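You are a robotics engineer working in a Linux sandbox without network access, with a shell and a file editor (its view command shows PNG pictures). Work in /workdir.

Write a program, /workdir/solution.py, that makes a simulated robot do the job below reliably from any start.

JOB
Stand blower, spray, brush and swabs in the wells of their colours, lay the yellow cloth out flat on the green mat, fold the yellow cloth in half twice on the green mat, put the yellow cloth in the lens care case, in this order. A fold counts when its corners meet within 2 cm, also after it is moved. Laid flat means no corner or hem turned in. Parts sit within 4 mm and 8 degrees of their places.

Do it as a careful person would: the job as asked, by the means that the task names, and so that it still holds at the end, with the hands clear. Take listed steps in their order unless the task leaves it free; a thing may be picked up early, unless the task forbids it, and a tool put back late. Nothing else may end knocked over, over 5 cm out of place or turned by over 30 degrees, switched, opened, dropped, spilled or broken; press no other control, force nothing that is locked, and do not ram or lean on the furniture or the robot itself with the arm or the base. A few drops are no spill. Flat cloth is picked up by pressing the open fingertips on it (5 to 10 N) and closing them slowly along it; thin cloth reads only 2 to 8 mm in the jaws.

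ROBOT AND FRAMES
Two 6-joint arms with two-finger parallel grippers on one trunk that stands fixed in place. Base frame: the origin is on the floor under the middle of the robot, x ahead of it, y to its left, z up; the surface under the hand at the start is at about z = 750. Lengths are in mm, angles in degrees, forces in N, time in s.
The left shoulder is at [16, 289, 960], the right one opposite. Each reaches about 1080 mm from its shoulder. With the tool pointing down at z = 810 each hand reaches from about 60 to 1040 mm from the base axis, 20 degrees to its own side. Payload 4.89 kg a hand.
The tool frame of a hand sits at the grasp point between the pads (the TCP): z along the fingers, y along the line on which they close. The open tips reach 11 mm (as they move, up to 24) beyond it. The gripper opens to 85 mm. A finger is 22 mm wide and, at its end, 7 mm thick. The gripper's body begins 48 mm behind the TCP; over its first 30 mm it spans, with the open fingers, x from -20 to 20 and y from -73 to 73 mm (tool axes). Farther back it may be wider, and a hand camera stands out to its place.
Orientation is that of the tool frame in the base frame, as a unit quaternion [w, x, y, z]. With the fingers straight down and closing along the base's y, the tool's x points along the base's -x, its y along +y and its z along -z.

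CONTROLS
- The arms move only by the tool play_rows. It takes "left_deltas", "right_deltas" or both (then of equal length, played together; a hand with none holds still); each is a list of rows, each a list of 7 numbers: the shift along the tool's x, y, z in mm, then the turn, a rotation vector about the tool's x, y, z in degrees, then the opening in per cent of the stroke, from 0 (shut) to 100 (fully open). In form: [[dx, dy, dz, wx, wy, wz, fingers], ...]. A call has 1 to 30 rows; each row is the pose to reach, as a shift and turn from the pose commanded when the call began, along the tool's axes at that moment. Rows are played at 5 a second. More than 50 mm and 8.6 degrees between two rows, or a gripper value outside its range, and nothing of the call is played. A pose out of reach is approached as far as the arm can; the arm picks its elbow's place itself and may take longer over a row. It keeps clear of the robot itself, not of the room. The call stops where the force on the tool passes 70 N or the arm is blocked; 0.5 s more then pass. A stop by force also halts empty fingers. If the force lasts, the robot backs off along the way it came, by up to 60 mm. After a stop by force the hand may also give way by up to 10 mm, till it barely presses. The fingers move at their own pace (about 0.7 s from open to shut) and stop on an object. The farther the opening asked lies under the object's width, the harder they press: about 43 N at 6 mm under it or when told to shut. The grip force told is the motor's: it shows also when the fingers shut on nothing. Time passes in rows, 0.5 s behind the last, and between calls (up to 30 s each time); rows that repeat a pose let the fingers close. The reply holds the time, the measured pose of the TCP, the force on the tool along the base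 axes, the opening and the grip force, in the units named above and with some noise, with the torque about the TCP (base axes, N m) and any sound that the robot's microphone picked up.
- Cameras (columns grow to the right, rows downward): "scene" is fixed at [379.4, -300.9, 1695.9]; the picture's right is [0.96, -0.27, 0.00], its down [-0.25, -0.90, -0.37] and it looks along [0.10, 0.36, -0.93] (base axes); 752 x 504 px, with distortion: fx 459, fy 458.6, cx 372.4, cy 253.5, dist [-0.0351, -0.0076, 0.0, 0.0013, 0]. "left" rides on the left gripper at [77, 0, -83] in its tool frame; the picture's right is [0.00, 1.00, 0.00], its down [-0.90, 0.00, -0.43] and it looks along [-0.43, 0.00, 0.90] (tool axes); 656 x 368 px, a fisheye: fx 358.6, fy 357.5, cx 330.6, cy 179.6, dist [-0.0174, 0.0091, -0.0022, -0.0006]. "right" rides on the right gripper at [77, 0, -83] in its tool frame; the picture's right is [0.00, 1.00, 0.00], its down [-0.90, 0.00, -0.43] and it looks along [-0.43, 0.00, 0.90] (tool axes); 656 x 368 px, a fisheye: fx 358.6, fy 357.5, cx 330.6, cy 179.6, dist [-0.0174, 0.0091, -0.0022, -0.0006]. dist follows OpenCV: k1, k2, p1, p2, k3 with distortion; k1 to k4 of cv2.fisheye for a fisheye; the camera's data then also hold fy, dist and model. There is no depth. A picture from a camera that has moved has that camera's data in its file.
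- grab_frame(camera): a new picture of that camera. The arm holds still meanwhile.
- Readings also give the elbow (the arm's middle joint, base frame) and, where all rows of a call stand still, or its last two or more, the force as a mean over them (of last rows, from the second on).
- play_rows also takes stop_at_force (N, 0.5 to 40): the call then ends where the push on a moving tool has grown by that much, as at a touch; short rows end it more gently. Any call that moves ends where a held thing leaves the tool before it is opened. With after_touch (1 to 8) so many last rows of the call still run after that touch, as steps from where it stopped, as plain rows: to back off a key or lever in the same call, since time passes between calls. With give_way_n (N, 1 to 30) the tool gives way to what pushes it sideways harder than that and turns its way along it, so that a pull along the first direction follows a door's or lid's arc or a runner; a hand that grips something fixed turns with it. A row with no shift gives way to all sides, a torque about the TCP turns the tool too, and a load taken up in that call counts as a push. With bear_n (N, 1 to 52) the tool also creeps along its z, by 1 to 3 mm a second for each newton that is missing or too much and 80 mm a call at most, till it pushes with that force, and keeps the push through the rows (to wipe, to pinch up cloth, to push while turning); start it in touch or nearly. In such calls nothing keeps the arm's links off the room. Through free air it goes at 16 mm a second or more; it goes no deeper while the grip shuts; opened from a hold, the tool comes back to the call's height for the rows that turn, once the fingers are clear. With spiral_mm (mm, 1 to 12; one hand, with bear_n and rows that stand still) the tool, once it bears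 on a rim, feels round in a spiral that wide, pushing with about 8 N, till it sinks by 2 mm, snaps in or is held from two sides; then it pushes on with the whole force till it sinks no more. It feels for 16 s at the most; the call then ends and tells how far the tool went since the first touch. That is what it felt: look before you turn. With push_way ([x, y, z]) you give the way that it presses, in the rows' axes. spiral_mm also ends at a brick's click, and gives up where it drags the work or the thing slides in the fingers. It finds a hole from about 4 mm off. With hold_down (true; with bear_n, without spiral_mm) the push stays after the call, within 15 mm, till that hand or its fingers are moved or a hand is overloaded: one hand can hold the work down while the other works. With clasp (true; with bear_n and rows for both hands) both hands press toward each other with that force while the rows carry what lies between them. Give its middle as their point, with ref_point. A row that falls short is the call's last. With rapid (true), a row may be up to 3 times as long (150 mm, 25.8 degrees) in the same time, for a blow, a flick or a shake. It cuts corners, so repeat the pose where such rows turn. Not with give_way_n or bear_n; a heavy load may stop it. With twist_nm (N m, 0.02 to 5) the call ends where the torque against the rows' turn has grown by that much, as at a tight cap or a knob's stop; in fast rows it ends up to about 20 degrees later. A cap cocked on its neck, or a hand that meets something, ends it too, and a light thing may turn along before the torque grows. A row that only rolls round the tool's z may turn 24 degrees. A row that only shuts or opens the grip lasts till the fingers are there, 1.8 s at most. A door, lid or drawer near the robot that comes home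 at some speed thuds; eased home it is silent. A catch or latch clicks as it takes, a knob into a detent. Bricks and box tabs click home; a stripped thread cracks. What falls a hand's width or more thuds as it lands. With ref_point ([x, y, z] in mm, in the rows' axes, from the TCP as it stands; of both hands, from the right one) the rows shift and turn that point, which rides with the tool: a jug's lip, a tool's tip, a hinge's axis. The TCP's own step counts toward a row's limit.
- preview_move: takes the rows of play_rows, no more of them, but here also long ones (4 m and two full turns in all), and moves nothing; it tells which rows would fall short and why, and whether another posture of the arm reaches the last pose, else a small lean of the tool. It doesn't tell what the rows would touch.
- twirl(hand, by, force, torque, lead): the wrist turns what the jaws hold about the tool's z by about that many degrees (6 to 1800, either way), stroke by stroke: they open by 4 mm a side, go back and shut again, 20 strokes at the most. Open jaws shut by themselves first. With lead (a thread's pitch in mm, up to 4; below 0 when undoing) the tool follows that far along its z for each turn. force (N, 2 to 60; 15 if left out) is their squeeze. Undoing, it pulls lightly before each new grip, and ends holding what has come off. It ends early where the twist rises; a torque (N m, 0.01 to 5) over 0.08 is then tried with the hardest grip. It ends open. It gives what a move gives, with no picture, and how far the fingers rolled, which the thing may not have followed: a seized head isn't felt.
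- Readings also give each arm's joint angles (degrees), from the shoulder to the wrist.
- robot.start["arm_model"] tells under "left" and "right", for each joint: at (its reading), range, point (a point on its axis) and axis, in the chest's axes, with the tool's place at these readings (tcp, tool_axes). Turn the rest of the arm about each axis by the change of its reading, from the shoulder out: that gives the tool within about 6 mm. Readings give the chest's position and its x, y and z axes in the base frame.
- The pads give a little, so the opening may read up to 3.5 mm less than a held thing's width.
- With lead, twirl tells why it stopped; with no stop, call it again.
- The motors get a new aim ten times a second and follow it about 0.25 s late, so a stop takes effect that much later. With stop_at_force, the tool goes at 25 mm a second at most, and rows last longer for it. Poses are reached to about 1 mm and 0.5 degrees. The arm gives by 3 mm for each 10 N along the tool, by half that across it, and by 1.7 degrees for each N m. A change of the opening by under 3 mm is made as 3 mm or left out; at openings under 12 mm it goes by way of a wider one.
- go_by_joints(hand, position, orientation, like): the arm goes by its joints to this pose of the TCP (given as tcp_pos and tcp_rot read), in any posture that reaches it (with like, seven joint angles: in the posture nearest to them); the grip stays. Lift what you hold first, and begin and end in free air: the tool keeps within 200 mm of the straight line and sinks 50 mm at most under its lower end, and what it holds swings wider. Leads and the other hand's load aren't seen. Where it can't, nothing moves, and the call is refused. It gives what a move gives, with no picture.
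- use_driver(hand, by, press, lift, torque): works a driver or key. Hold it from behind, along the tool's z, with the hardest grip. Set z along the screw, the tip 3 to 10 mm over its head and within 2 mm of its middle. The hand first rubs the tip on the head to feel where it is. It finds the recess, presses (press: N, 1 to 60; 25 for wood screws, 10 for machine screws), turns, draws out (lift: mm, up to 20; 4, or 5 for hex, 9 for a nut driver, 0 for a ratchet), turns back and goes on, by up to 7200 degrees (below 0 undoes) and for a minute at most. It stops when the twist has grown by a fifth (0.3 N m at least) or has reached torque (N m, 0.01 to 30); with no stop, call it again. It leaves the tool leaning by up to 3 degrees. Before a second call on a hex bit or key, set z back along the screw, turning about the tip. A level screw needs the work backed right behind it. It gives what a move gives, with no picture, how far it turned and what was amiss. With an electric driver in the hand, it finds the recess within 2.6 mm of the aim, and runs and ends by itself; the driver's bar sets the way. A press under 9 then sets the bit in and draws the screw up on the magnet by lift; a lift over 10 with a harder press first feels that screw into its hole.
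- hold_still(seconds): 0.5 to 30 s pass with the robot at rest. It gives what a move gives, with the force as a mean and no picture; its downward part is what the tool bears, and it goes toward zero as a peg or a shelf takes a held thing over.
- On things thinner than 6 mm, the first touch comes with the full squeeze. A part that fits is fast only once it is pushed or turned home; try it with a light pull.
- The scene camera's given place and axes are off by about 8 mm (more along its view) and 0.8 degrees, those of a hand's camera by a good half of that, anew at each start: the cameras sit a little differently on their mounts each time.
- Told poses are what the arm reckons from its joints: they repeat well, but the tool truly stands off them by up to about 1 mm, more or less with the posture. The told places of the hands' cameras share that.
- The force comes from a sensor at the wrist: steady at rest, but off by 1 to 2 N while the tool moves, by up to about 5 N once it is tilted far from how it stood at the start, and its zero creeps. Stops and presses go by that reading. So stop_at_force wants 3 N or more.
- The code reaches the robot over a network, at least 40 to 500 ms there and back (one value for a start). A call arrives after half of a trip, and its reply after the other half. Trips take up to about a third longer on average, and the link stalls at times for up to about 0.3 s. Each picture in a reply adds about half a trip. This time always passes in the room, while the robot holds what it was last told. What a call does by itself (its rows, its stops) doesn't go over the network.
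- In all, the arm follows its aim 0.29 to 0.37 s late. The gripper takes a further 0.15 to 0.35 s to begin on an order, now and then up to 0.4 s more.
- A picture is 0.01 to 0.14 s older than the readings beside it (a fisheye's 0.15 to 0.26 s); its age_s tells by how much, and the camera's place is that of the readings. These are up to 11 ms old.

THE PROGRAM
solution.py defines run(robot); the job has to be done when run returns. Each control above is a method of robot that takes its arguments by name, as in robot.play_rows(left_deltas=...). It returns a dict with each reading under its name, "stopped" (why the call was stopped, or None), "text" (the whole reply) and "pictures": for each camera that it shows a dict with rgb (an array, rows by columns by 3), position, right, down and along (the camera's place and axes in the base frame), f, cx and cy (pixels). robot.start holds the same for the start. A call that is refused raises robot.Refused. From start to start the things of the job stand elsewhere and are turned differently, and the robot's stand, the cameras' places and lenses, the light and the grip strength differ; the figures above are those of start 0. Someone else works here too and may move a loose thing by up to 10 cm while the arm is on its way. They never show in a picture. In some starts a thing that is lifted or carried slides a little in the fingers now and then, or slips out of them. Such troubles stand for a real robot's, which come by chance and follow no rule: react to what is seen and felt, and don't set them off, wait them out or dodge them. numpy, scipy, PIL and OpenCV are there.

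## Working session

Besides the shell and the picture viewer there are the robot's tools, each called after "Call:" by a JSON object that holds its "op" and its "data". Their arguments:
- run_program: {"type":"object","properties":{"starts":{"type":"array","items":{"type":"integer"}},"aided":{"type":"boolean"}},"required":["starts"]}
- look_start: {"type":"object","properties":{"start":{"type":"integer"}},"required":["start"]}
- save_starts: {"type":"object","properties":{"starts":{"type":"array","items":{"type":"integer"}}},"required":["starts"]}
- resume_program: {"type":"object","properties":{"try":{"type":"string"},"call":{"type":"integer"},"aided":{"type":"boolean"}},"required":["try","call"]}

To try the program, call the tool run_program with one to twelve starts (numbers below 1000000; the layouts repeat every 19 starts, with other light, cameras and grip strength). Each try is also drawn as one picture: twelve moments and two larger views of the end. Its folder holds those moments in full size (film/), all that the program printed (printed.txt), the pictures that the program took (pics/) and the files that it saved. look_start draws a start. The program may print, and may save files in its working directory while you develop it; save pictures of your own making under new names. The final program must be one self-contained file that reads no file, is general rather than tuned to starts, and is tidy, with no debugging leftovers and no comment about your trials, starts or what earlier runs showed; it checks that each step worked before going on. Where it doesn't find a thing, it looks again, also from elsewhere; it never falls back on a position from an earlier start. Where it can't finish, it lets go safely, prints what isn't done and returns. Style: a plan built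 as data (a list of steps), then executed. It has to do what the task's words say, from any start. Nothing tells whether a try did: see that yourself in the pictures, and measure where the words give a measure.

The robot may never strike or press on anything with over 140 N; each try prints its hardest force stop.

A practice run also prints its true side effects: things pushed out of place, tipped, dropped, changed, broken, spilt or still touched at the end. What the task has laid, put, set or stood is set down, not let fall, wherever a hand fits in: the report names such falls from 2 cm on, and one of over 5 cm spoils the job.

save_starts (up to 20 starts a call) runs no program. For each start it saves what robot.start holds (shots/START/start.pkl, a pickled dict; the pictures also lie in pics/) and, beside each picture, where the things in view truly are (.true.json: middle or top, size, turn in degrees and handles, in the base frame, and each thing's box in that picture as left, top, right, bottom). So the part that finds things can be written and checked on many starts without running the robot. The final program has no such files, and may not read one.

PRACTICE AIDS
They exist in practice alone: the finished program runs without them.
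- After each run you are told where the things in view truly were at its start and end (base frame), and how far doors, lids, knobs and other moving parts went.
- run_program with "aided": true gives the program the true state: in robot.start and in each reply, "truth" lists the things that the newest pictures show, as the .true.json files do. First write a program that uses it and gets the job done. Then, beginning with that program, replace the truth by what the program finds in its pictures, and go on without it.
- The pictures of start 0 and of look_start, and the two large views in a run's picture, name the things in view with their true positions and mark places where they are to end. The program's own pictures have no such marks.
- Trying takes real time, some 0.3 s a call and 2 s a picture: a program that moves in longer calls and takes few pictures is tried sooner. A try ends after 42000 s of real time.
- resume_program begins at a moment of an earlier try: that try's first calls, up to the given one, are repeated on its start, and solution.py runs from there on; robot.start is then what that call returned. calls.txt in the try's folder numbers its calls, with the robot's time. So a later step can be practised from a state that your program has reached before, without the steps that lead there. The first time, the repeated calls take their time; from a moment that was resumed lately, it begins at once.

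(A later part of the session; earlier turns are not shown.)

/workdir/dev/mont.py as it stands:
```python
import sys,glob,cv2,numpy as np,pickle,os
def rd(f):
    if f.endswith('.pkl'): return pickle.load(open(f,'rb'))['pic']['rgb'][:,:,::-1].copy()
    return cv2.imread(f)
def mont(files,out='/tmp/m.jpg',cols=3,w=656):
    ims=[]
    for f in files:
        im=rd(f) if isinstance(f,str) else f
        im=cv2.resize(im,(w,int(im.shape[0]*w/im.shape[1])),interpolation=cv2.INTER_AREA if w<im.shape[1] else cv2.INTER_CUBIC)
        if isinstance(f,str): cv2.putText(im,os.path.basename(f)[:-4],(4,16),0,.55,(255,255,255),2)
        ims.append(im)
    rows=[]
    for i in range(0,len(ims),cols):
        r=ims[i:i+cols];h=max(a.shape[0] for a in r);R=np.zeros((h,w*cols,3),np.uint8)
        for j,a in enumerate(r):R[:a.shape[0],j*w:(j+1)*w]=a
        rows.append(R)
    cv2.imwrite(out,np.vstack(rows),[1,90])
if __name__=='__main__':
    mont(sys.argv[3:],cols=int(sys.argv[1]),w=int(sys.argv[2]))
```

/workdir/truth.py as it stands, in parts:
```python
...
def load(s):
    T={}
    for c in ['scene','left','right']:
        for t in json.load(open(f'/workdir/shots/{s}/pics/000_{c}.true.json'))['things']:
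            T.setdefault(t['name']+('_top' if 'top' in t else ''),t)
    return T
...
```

```bash
cd /workdir
for s in 97 100 111 112 109 107 95 105 110; do echo "== $s"; grep -B1 -E "move stopped.*(blocked|limit)" runs/019_start$s/log.txt | sed 's/array//g; s/  */ /g; s/stopped in//; s/; the commanded pose is now the measured one//' | cut -c1-260; done; python - <<'EOF'
import pickle,numpy as np
np.set_printoptions(precision=2,suppress=True)
st=pickle.load(open('/workdir/shots/0/start.pkl','rb'))
m=st['arm_model']['left']
for k,v in m.items(): print(k,np.array(v).tolist())
EOF
```

```text
== 97
[109 260.5|2157] move None {} ('left', ([ 340.9, 520.4, 1031. ]), ([-0.9, -0.4, -0.1]), 85.1) ('right', ([ 340.7, -520.4, 1030.3]), ([ 1. , -0.3, 0. ]), 85.1)
[110 264.6|2167] move  row 17 (left hand): the arm was blocked (arm near the other arm) {} ('left', ([596.3, 188.6, 920. ]), ([ 0. , 0.7, -0.3]), 0.0) ('right', ([464. , 57.1, 920. ]), ([ 1.6, -0.7, -0.2]), 0.0)
--
[115 271.4|2189] TRUE flat [[591, 177, 771], [523, 165, 753], [528, -76, 760], [588, -60, 757]] open 0.49 top 776.0 sides [71.0, 241.0, 62.0, 237.0]
[116 274.3|2196] move  row 7 (left hand): the arm was blocked (arm near the other arm) {} ('right', ([523.7, -9.4, 998.9]), ([ 1.6, -0.3, -0.6]), 47.4) ('left', ([ 541.5, 111.6, 1000.8]), ([ 0.4, 0. , -0.5]), 47.7)
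== 100
[109 276.2|1977] TRUE flat [[551, 175, 753], [548, -65, 753], [762, -71, 753], [764, 173, 753]] open 0.95 top 759.0 sides [240.0, 214.0, 244.0, 213.0]
[110 280.2|1985] move  row 8 (left hand): the arm was blocked (arm near the other arm) {} ('right', ([574. , 19.9, 959.9]), ([ 0.8, -0.7, -0.5]), 40.6) ('left', ([707.5, 85.5, 960.9]), ([ 0.2, 0.2, -0.2]), 40.2)
== 111
[95 239.5|1896] move None {} ('left', ([779.4, 126.4, 909.1]), ([-0.3, 0.6, 0.5]), 0.0) ('right', ([631. , 77.5, 911.4]), ([0.3, 0.4, 0. ]), 0.0)
[96 240.5|1899] move  row 2 (left hand): the arm was blocked (arm near the other arm) {} ('left', ([779.4, 126.3, 909.3]), ([-0.2, 0.6, 0.4]), 0.0) ('right', ([631.2, 77.6, 911.6]), ([ 0.5, 0.3, -0.1]), 0.0)
--
[101 247.1|1928] TRUE flat [[616, 147, 753], [611, -91, 753], [830, -103, 753], [829, 139, 753]] open 0.95 top 762.0 sides [238.0, 219.0, 242.0, 213.0]
[102 249.8|1934] move  row 8 (left hand): the arm was blocked (arm near the other arm) {} ('right', ([640.4, -13.5, 970.5]), ([ 0.1, 0.3, -0.2]), 40.3) ('left', ([767.1, 60.1, 970.9]), ([-0.4, 0.6, 0.9]), 39.5)
== 112
[96 206.5|1585] move None {} ('left', ([793.6, 62.7, 910.6]), ([-0.4, -0.2, -0.5]), 0.0) ('right', ([643.2, 24.2, 912.9]), ([-0.1, -0.5, 1.5]), 0.0)
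[97 207.4|1588] move  row 2 (left hand): the arm was blocked (arm near the other arm) {} ('left', ([793.7, 62.6, 910.6]), ([ 0.8, 0.3, -0.6]), 0.0) ('right', ([643.5, 24.4, 912.8]), ([ 0.2, -0.9, 1.6]), 0.0)
--
[103 216.4|1621] move None {} ('right', ([640.9, -47.5, 945.4]), ([-0.1, 0.1, 1.3]), 46.8) ('left', ([801.7, -29.7, 935.4]), ([-0.1, 0.1, -0.3]), 46.0)
[104 217.7|1624] move  row 2 (left hand): the arm was blocked (arm near the other arm) {} ('right', ([640.6, -47.5, 945.5]), ([-0.1, 0.3, 1.4]), 40.0) ('left', ([801.1, -29.1, 936.2]), ([ 0.4, -0.3, 0.4]), 40.0)
== 109
[124 275.2|2029] ERR1 {'right': ([ 7., -15.]), 'left': ([ -5., -11.])}
[125 278.7|2038] move  row 13 (left hand): the arm was blocked (arm near the other arm) {} ('right', ([375.4, -29. , 945.9]), ([ 0.5, -0.3, -0.7]), 0.0) ('left', ([488.7, 10.3, 946.1]), ([-0.1, -0.1, -0.1]), 0.0)
== 107
[44 111.1|904] move None {} ('left', ([623.5, 49.7, 939.2]), ([-0.1, 0.2, 0.9]), 40.3) ('right', ([478.2, 27.1, 941.1]), ([ 0.5, -0.3, 0.6]), 40.3)
[45 111.8|906] move  row 1 (left hand): the arm was blocked (arm near the other arm) {} ('left', ([623.5, 49.8, 939.2]), ([0.2, 0.2, 0.1]), 34.4) ('right', ([478.3, 27.1, 941.2]), ([ 0.4, -0.5, 0.2]), 34.4)
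--
[90 207.1|1546] move None {} ('left', ([604.1, 242.6, 911.9]), ([-0.1, -0.2, -0.1]), 0.0) ('right', ([463.6, 174.1, 911.7]), ([-0.2, 0.2, 1. ]), 0.0)
[91 208.0|1550] move  row 2 (left hand): the arm was blocked (arm near the other arm) {} ('left', ([604.2, 242.5, 911.7]), ([-0.3, 0.1, 0.3]), 0.0) ('right', ([464.1, 174.5, 911.7]), ([ 0.2, -0.5, 0. ]), 0.0)
== 95
[97 211.9|1503] move None {} ('left', ([634.8, 126.9, 914.5]), ([-0.6, 0. , -0.1]), 5.2) ('right', ([495.8, 79.1, 913.1]), ([0.4, 0. , 0.3]), 4.3)
[98 212.7|1505] move  row 2 (left hand): the arm was blocked (arm near the other arm) {} ('left', ([634.8, 126.8, 914.5]), ([ 0.2, -0.2, -0.2]), 0.0) ('right', ([495.8, 79. , 913. ]), ([ 0.2, 0.4, -0.2]), 0.0)
== 105
[85 189.7|1589] move None {'bear_n': 3} ('left', ([763.9, 81. , 776.9]), ([-1. , 0.6, 4. ]), 0.0) ('right', ([771.8, -45. , 778.2]), ([-0.8, 0. , 3.8]), 0.0)
[86 192.6|1625] move  row 12 (left hand): the force on the tool passed its limit at 81 N (the readings are from after the stop) {'bear_n': 3} ('left', ([759.4, 107.8, 779.4]), ([ 1.9, -15. , 0.7]), 0.0) ('right', ([768.3, -72.7, 781.7]), ([-1.9, 15.4, -0.1]), 
== 110
[74 194.8|1584] move None {} ('left', ([376.7, 115.4, 780.1]), ([ 0.9, -0.4, -0.7]), 0.0) ('right', ([ 379.9, -110.2, 780.3]), ([-0.1, 0.1, -0.5]), 0.0)
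[75 196.7|1603] move  row 5 (right hand): the force on the tool passed its limit at 88 N (the readings are from after the stop) {'bear_n': 8} ('left', ([375.7, 115.6, 778.3]), ([ 0.6, 0. , -0.6]), 0.0) ('right', ([ 379.7, -109.8, 778.1]), ([-1.9, 0.5, 5.2]), 0
at [18.52, 16.93, 0.0, 80.32, 97.05, 89.75, 19.02]
range [[-170.0, 170.0], [-95.0, 112.0], [0.0, 0.0], [2.0, 164.0], [-66.0, 273.0], [-170.0, 170.0], [-175.0, 175.0]]
point [[60.0, 420.0, 0.0], [16.2, 289.1, 0.0], [16.2, 289.1, 0.0], [175.1, 374.1, 406.6], [543.9, 250.5, 357.1], [503.5, 130.1, 357.1], [597.9, 98.0, 256.8]]
axis [[0.0, 0.0, -1.0], [0.3176, 0.9482, 0.0], [0.0, 0.0, 0.0], [0.3176, 0.9482, 0.0], [-0.3176, -0.9482, 0.0], [0.9482, -0.3176, -0.0034], [0.0046, 0.0031, 1.0]]
slides [False, False, False, False, False, False, False]
tcp [597.2, 97.6, 114.8]
tool_axes [[-1.0, -0.0088, 0.0046], [-0.0088, 1.0, -0.0031], [-0.0046, -0.0031, -1.0]]
```

```bash
cd /workdir/runs/019_start96; python ../../dev/mont.py 3 656 $(ls v13[7-9]*.pkl v14*.pkl v15[0-9]_right.pkl | head -9) ../019_start107/v12[5-9]*.pkl ../019_start107/v130*.pkl
```

```text
(no output)
```

View /tmp/m.jpg

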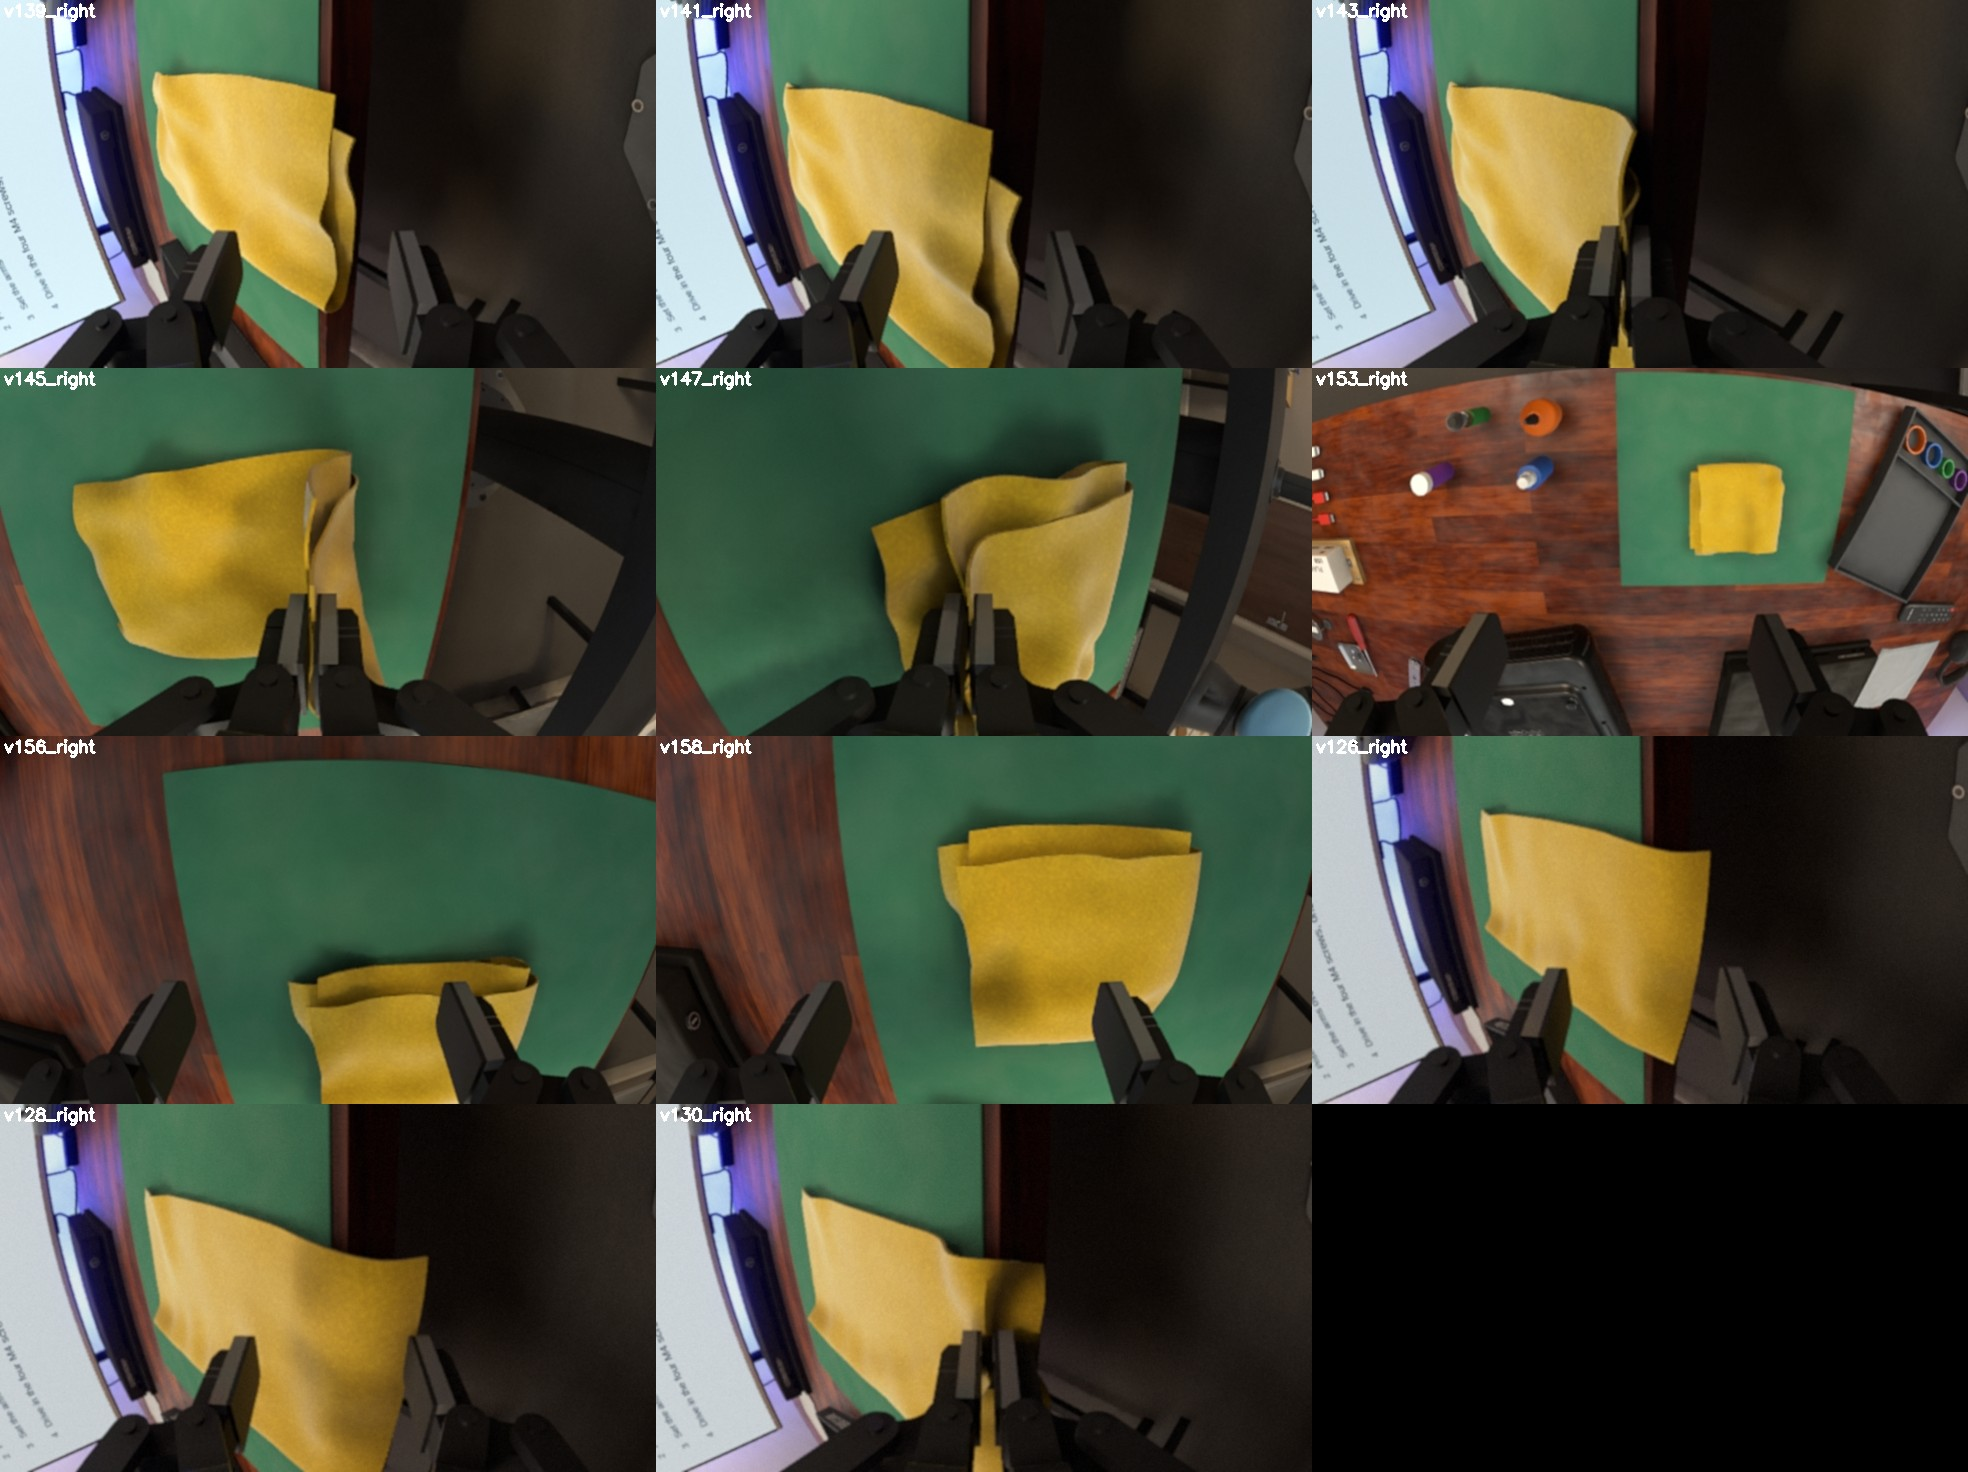

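```bash
cd /workdir; ls; ls dev dev/src; wc -l dev/src/*.py dev/*.py
```

```text
dev
pics
plotl.py
runs
shots
solution.py
start0
summ.py
summ.txt
truth.py
dev:
a1.py
a2.py
a3.py
a4.py
a5.py
a6.py
a7.py
base0.py
cl0.py
cm.py
counter
crop.py
cz.py
devhooks.py
e1.py
e10.py
e11.py
e12.py
e13.py
e14.py
e2.py
e3.py
e4.py
e5.py
e6.py
e7.py
e8.py
e9.py
it.py
lg.sh
lib.py
lib0.py
mk.sh
mock.py
mont.py
mounts5.pkl
old_50_cloth_017.py
src
vis0.py
x0.py
x1.py

dev/src:
10_camera.py
20_vision.py
30_motion.py
40_items.py
50_cloth.py
   217 dev/src/10_camera.py
   396 dev/src/20_vision.py
   175 dev/src/30_motion.py
   410 dev/src/40_items.py
   520 dev/src/50_cloth.py
    18 dev/a1.py
    16 dev/a2.py
    12 dev/a3.py
    39 dev/a4.py
    20 dev/a5.py
    19 dev/a6.py
    13 dev/a7.py
    64 dev/base0.py
    13 dev/cl0.py
    36 dev/cm.py
     7 dev/crop.py
    24 dev/cz.py
    63 dev/devhooks.py
    20 dev/e1.py
    26 dev/e10.py
    34 dev/e11.py
    18 dev/e12.py
    44 dev/e13.py
   129 dev/e14.py
    21 dev/e2.py
    29 dev/e3.py
    20 dev/e4.py
    10 dev/e5.py
   117 dev/e6.py
    34 dev/e7.py
    22 dev/e8.py
    33 dev/e9.py
    18 dev/it.py
  1781 dev/lib.py
    97 dev/lib0.py
    57 dev/mock.py
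    19 dev/mont.py
   472 dev/old_50_cloth_017.py
    33 dev/vis0.py
    50 dev/x0.py
    18 dev/x1.py
  5164 total
```

```bash
cd /workdir; cat dev/src/10_camera.py dev/src/30_motion.py
```

```text
"""Stands four lens care items in their wells, spreads and folds the cloth, and packs it.

Lengths are in mm, angles in degrees, forces in N; places are in the base frame.
"""
import itertools
import re
from collections import namedtuple

import cv2
import numpy as np
from scipy import ndimage
from scipy.optimize import least_squares, minimize
from scipy.spatial.transform import Rotation as Rot

HANDS = ('left', 'right')
TABLE_Z = 750.0
MAT_Z = 752.0


class Trouble(Exception):
    """A step cannot be finished."""


# ---------------------------------------------------------------- plane geometry

def unit(angle):
    return np.array([np.cos(np.radians(angle)), np.sin(np.radians(angle))])


def heading(v):
    return float(np.degrees(np.arctan2(v[1], v[0])))


def turned(points, angle):
    c, s = unit(angle)
    return np.asarray(points, float) @ np.array([[c, s], [-s, c]])


def wrap(angle, near=0.0, period=360.0):
    return (angle - near + period / 2) % period - period / 2 + near


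def norm(v):
    return np.linalg.norm(v, axis=-1)


def at(xy, z):
    return np.array([xy[0], xy[1], z], float)


def box_corners(middle, size, angle=0.0):
    signs = np.array([[1, 1], [-1, 1], [-1, -1], [1, -1]])
    return turned(signs * np.asarray(size) / 2, angle) + middle


def box_distance(points, middle, size, angle=0.0):
    """Signed distance of points from a rectangle, negative inside."""
    q = np.abs(turned(np.asarray(points) - middle, -angle)) - np.asarray(size) / 2
    return norm(np.maximum(q, 0)) + np.minimum(q.max(axis=-1), 0)


# ---------------------------------------------------------------- cameras

class View:
    """A picture with its camera; `mount` is a small shift and turn of the camera in its own axes."""

    def __init__(self, picture, mount=None, gap=85.0):
        self.picture = picture
        self.rgb = np.ascontiguousarray(picture['rgb'])
        self.fisheye = picture.get('model') == 'fisheye'
        self.dist = np.array(picture.get('dist', np.zeros(5)), float)
        self.focal = np.array([picture['f'], picture.get('fy', picture['f'])])
        self.middle = np.array([picture['cx'], picture['cy']])
        self.told_axes = np.stack([picture[k] for k in ('right', 'down', 'along')], axis=1)
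        self.eye, self.axes = self.pose(np.zeros(6) if mount is None else mount)
        self.clear = np.ones(self.rgb.shape[:2], np.uint8)
        if self.fisheye:
            finger = FINGER_SHUT + (FINGER_OPEN - FINGER_SHUT) * gap / 85
            for side in (1, -1):
                cv2.fillPoly(self.clear, [np.int32(finger * [side, 1] + self.middle)], 0)

    def pose(self, mount):
        turn = Rot.from_rotvec(mount[3:], degrees=True).as_matrix()
        return self.picture['position'] + self.told_axes @ mount[:3], self.told_axes @ turn

    def project(self, points):
        x, y, z = np.moveaxis((np.asarray(points, float) - self.eye) @ self.axes, -1, 0)
        k = self.dist
        if self.fisheye:
            r = np.maximum(np.hypot(x, y), 1e-9)
            t = np.arctan2(r, z)
            gain = t * np.polyval([k[3], k[2], k[1], k[0], 1], t * t) / r
            u, v = x * gain, y * gain
            valid = t < 1.35
        else:
            a, b = x / np.maximum(z, 1), y / np.maximum(z, 1)
            r2 = a * a + b * b
            gain = np.polyval([k[4], k[1], k[0], 1], r2)
            u = a * gain + 2 * k[2] * a * b + k[3] * (r2 + 2 * a * a)
            v = b * gain + k[2] * (r2 + 2 * b * b) + 2 * k[3] * a * b
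            valid = r2 < 1.6
        return np.where(valid[..., None], np.stack([u, v], -1) * self.focal + self.middle, -1000.0)

    def rays(self, pixels):
        """Unit rays through pixels, in the camera's own axes."""
        matrix = np.array([[self.focal[0], 0, self.middle[0]], [0, self.focal[1], self.middle[1]], [0, 0, 1]])
        undo = cv2.fisheye.undistortPoints if self.fisheye else cv2.undistortPoints
        flat = undo(np.asarray(pixels, float).reshape(-1, 1, 2), matrix, self.dist).reshape(-1, 2)
        rays = np.column_stack([flat, np.ones(len(flat))])
        return rays / norm(rays)[:, None]

    def on_level(self, pixels, z):
        return hit_level(self.eye, self.rays(pixels) @ self.axes.T, z)

    def sample(self, image, points):
        uv = self.project(points).astype(np.float32)
        grid = uv.reshape(-1, uv.shape[-2], 2)
        out = cv2.remap(image, grid[..., 0], grid[..., 1], cv2.INTER_LINEAR)
        return out.reshape(uv.shape[:-1] + image.shape[2:])


def hit_level(eye, rays, z):
    return eye[:2] + rays[:, :2] * ((z - eye[2]) / np.minimum(rays[:, 2], -1e-3))[:, None]


# A finger's outline in a hand camera's picture, in pixels from the middle.
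FINGER_OPEN = np.array([[325, 200], [275, 115], [200, 110], [150, 42], [105, 42], [90, 95], [115, 200]])
FINGER_SHUT = np.array([[290, 200], [130, 90], [60, 80], [38, 14], [-4, 14], [-4, 95], [-4, 200]])


class Plan:
    """A view redrawn from above on the level z: rows run along x, columns along y."""

    def __init__(self, view, middle, half, z, step=1.0):
        self.view, self.z, self.step = view, z, step
        self.origin = np.asarray(middle, float)[:2] - half
        count = int(2 * half / step) + 1
        self.xy = self.origin + step * np.stack(np.mgrid[:count, :count], -1)
        uv = view.project(np.dstack([self.xy, np.full((count, count), z)])).astype(np.float32)
        self.rgb = cv2.remap(view.rgb, uv[..., 0], uv[..., 1], cv2.INTER_LINEAR)
        self.seen = cv2.remap(view.clear * 255, uv[..., 0], uv[..., 1], cv2.INTER_LINEAR) > 250

    def place(self, pixels):
        return self.origin + self.step * np.asarray(pixels, float)[..., ::-1]

    def read(self, image, xy):
        index = np.moveaxis((np.asarray(xy, float) - self.origin) / self.step, -1, 0)
        return ndimage.map_coordinates(image, index, order=1, mode='constant')


def peak(scores):
    """Place (column, row) and height of a map's peak, to a fraction of a cell."""
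    _, top, _, (col, row) = cv2.minMaxLoc(scores)
    place = np.array([col, row], float)
    if 0 < col < scores.shape[1] - 1 and 0 < row < scores.shape[0] - 1:
        for axis, (a, b) in enumerate([(scores[row, col - 1], scores[row, col + 1]),
                                       (scores[row - 1, col], scores[row + 1, col])]):
            place[axis] += 0.5 * (b - a) / max(2 * top - a - b, 1e-6)
    return place, top


def common_marks(first, second, middle, search):
    """Rays of two views to the same marks in the grain of the table top."""
    patch, plans, greys = 14, [], []
    for view in (first, second):
        plan = Plan(view, middle, 330, TABLE_Z)
        grey = np.log(plan.rgb.astype(np.float32)[..., :2].sum(axis=2) + 20)
        greys.append(cv2.GaussianBlur(grey, (0, 0), 1.2) - cv2.GaussianBlur(grey, (0, 0), 6))
        plans.append(plan)
    bare = [(is_colour(p.rgb, 'wood') | is_colour(p.rgb, 'green')) & p.seen for p in plans]
    usable = ndimage.minimum_filter(ndimage.median_filter(bare[0] & bare[1], 5), 2 * patch + 9, mode='constant')
    usable &= ndimage.minimum_filter(np.ones_like(usable), 2 * (patch + search) + 3, mode='constant')
    marks = cv2.goodFeaturesToTrack(greys[0], 250, 0.002, 12, mask=usable.astype(np.uint8), blockSize=13)
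    pairs = []
    for col, row in ([] if marks is None else marks[:, 0].astype(int)):
        reach = patch + search
        scores = cv2.matchTemplate(greys[1][row - reach:row + reach + 1, col - reach:col + reach + 1],
                                   greys[0][row - patch:row + patch + 1, col - patch:col + patch + 1],
                                   cv2.TM_CCOEFF_NORMED)
        place, score = peak(scores)
        if score > 0.7 and np.abs(place - search).max() < search - 1:
            pairs.append([[col, row], place - search + [col, row]])
    pairs = np.array(pairs, float).reshape(-1, 2, 2)
    rays = []
    for k, plan in enumerate(plans):
        points = np.column_stack([plan.place(pairs[:, k]), np.full(len(pairs), TABLE_Z)])
        rays.append((points - plan.view.eye) @ plan.view.axes)
    levels = np.where(plans[0].read(is_colour(plans[0].rgb, 'green') * 1.0, plans[0].place(pairs[:, 0])) > 0.5,
                      MAT_Z, TABLE_Z)
    return rays[0], rays[1], levels


def fit_mounts(shots, middle):
    """How each camera sits on its mount, from the agreement of its views of the table top."""
    names = sorted({name for name, _ in shots})
    spread = np.concatenate([[8, 8, 12, 0.8, 0.8, 0.8] if n == 'scene' else [4, 4, 4, 0.5, 0.5, 0.5]
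                             for n in names])
    values, misses = np.zeros(6 * len(names)), np.zeros(0)
    for search in (26, 6):
        mounts = dict(zip(names, values.reshape(-1, 6)))
        views = [(name, View(picture, mounts[name])) for name, picture in shots]
        links = [(a, b, *common_marks(a[1], b[1], middle, search))
                 for a, b in itertools.combinations(views, 2)]

        def gaps(x):
            trial = dict(zip(names, x.reshape(-1, 6)))
            out = []
            for a, b, rays_a, rays_b, levels in links:
                (eye_a, axes_a), (eye_b, axes_b) = a[1].pose(trial[a[0]]), b[1].pose(trial[b[0]])
                out.append(hit_level(eye_a, rays_a @ axes_a.T, levels) - hit_level(eye_b, rays_b @ axes_b.T, levels))
            return np.concatenate(out)

        for scale in (4.0, 0.7):
            values = least_squares(lambda x: np.concatenate([gaps(x).ravel(), x / spread]), values,
                                   loss='cauchy', f_scale=scale, x_scale=spread, max_nfev=25).x
        misses = norm(gaps(values))
    return dict(zip(names, values.reshape(-1, 6))), misses


# ---------------------------------------------------------------- the robot

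OPEN = 85.0
POINTING_DOWN = Rot.from_matrix(np.diag([-1.0, 1.0, -1.0]))
CAMERA_BACK, CAMERA_UP = 77.0, 83.0
OUTWARD = {'left': 1.0, 'right': -1.0}

# yaw: heading from the camera to the fingers, which close across it; lean: where the fingertips point.
Pose = namedtuple('Pose', 'pos yaw gap lean', defaults=[(0.0, 0.0)])


class Slipped(Exception):
    """What a hand held has left it."""


class Blocked(Exception):
    """A move ended against something."""


def rotation(pose):
    tilt = Rot.from_rotvec([pose.lean[1], -pose.lean[0], 0], degrees=True)
    return tilt * Rot.from_euler('z', pose.yaw, degrees=True) * POINTING_DOWN


def between(a, b, share):
    return Pose(*(np.asarray(p, float) + (np.asarray(q, float) - p) * share for p, q in zip(a, b)))


def tip_reach(gap):
    """How far the fingertips stand out beyond the grasp point."""
    return 24 - 13 * (gap / OPEN) ** 2.5


def other(hand):
    return HANDS[1 - HANDS.index(hand)]


class Rig:
    """The two arms and three cameras, moved by poses in the base frame."""

    def __init__(self, robot):
        self.robot = robot
        self.readings = dict(robot.start)
        self.mounts = {}
        chest = np.array(robot.start['chest position'])
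        self.shoulder = {hand: chest + robot.start['arm_model'][hand]['point'][0] for hand in HANDS}
        self.aim = {hand: Pose(None, 0.0, min(self.width(hand), OPEN)) for hand in HANDS}
        for hand in HANDS:
            self.sync(hand)

    def pos(self, hand):
        return np.array(self.readings[hand + '_tcp_pos'], float)

    def force(self, hand):
        return np.array(self.readings[hand + '_contact_force'], float)

    def width(self, hand):
        return self.readings[hand + '_width']

    def sync(self, hand, pressing=0.0):
        """Takes the measured pose as the commanded one; a pressing arm has given way."""
        w, x, y, z = self.readings[hand + '_tcp_rot']
        turn = Rot.from_quat([x, y, z, w])
        axis = turn.apply([0, 0, 1])
        lean = axis[:2] / max(norm(axis[:2]), 1e-9) * np.degrees(np.arccos(np.clip(-axis[2], -1, 1)))
        level = rotation(Pose(None, 0.0, 0.0, lean))
        yaw = -np.degrees((level.inv() * turn).as_rotvec()[2])
        old = self.aim[hand]
        self.aim[hand] = Pose(self.pos(hand) + 0.3 * pressing * axis, wrap(yaw, old.yaw), old.gap, lean)

    def bearing(self, hand, xy):
        """The heading of the arm when its hand is over a place."""
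        way = np.asarray(xy)[:2] - self.shoulder[hand][:2]
        return heading(way) + OUTWARD[hand] * np.degrees(np.arcsin(min(133 / norm(way), 1)))

    def reaches(self, hand, pose, margin=12.0):
        axis = rotation(pose).apply([0, 0, 1])
        wrist = np.asarray(pose.pos) - 242 * axis
        bearing = self.bearing(hand, wrist)
        normal = at(unit(bearing + 90), 0)
        link = np.cross(axis, normal)
        knuckle = wrist - 100 * link / norm(link) - self.shoulder[hand]
        span = norm(knuckle - normal * (knuckle @ normal))
        return 150 < span < 817 - margin and abs(pose.yaw - bearing) < 165

    def yaws(self, hand, xy, yaw, period=180.0):
        """The equivalent yaws that the wrist can take over a place, the nearest to its present one first."""
        choices = wrap(yaw, 0, period) + period * np.arange(-4, 5)
        return sorted(choices[np.abs(choices - self.bearing(hand, xy)) < 160], key=lambda y: abs(y - self.aim[hand].yaw))

    def move(self, paths, step=45.0, hold=0, **options):
        """Moves hands together through equally many poses each; True if a touch that was asked for ended it."""
        rows = {hand: [self.aim[hand]] for hand in paths}
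        for leg in zip(*paths.values()):
            starts = [rows[hand][-1] for hand in paths]
            count = max(max(norm(np.asarray(b.pos) - a.pos) / step,
                            (abs(b.yaw - a.yaw) + norm(np.asarray(b.lean) - a.lean)) / 8.0, 1)
                        for a, b in zip(starts, leg))
            count = int(np.ceil(count))
            for hand, a, b in zip(paths, starts, leg):
                rows[hand] += [between(a, b, k / count) for k in range(1, count + 1)]
        rows = {hand: poses[1:] + poses[-1:] * hold for hand, poses in rows.items()}
        for _ in range(12):
            left = len(next(iter(rows.values())))
            if not left:
                return False
            size = int(np.ceil(left / np.ceil(left / 30)))
            played = self.play({hand: poses[:size] for hand, poses in rows.items()}, options)
            if played is None:
                return True
            rows = {hand: poses[played:] for hand, poses in rows.items()}
        raise Blocked('the move does not come to its end')

    def play(self, rows, options):
        """Plays one call and tells how many of its rows are done; None after a touch that was asked for."""
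        deltas = {}
        for hand, poses in rows.items():
            start, back = self.aim[hand].pos, rotation(self.aim[hand]).inv()
            deltas[hand + '_deltas'] = [
                [*back.apply(pose.pos - start).tolist(), *(back * rotation(pose)).as_rotvec(degrees=True).tolist(),
                 float(np.clip(pose.gap / OPEN * 100, 0, 100))] for pose in poses]
        reply = self.robot.play_rows(**deltas, **options)
        self.readings.update(reply)
        stopped = reply['stopped']
        for hand, poses in rows.items():
            self.aim[hand] = poses[-1]
            if stopped or 'bear_n' in options or norm(self.pos(hand) - poses[-1].pos) > 8:
                self.sync(hand, 0.0 if stopped else options.get('bear_n', 0.0))
        note('move', stopped, options, *[(hand, self.pos(hand), self.force(hand), self.width(hand)) for hand in rows])
        if not stopped:
            return len(poses)
        if 'left the tool' in stopped:
            if all(self.pinches(hand) for hand in rows):    # only a fold of cloth has settled in the jaws
                return int(re.search(r'row (\d+)', stopped)[1]) - 1
            raise Slipped(stopped)
        if 'stop_at_force' in options or 'spiral_mm' in options:
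            return None
        raise Blocked(stopped)

    def pinches(self, hand):
        """Whether jaws that are told to shut have something thin between them."""
        return self.aim[hand].gap < 7 and self.width(hand) > 0.3

    def go(self, hand, *poses, **options):
        return self.move({hand: poses}, **options)

    def changed(self, hand, rise=0.0, **parts):
        """The hand's commanded pose with some parts changed."""
        pose = self.aim[hand]._replace(**parts)
        return pose._replace(pos=pose.pos + np.array([0, 0, rise]))

    def over(self, hand, pose, height):
        """Up to a height, across at that height and down to a pose."""
        now = self.aim[hand]
        top = max(height, pose.pos[2])
        return [now._replace(pos=at(now.pos, max(now.pos[2], height))), pose._replace(pos=at(pose.pos, top)), pose]

    def settle(self, *hands):
        self.move({hand: [self.aim[hand]] for hand in hands}, hold=1)

    def picture(self, camera):
        return self.robot.grab_frame(camera=camera)['pictures'][camera]

    def view(self, camera):
        """A new picture; a hand that takes one is at rest in free air, so its pose is read anew."""
        if camera in HANDS:
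            self.sync(camera)
        return View(self.picture(camera), self.mounts.get(camera), self.width(camera) if camera in HANDS else OPEN)


def camera_over(xy, height, yaw, back=0.0):
    """The pose that has the hand's camera at a height, `back` short of a place."""
    return Pose(at(np.asarray(xy) + unit(yaw) * (CAMERA_BACK - back), height - CAMERA_UP), yaw, OPEN)
```

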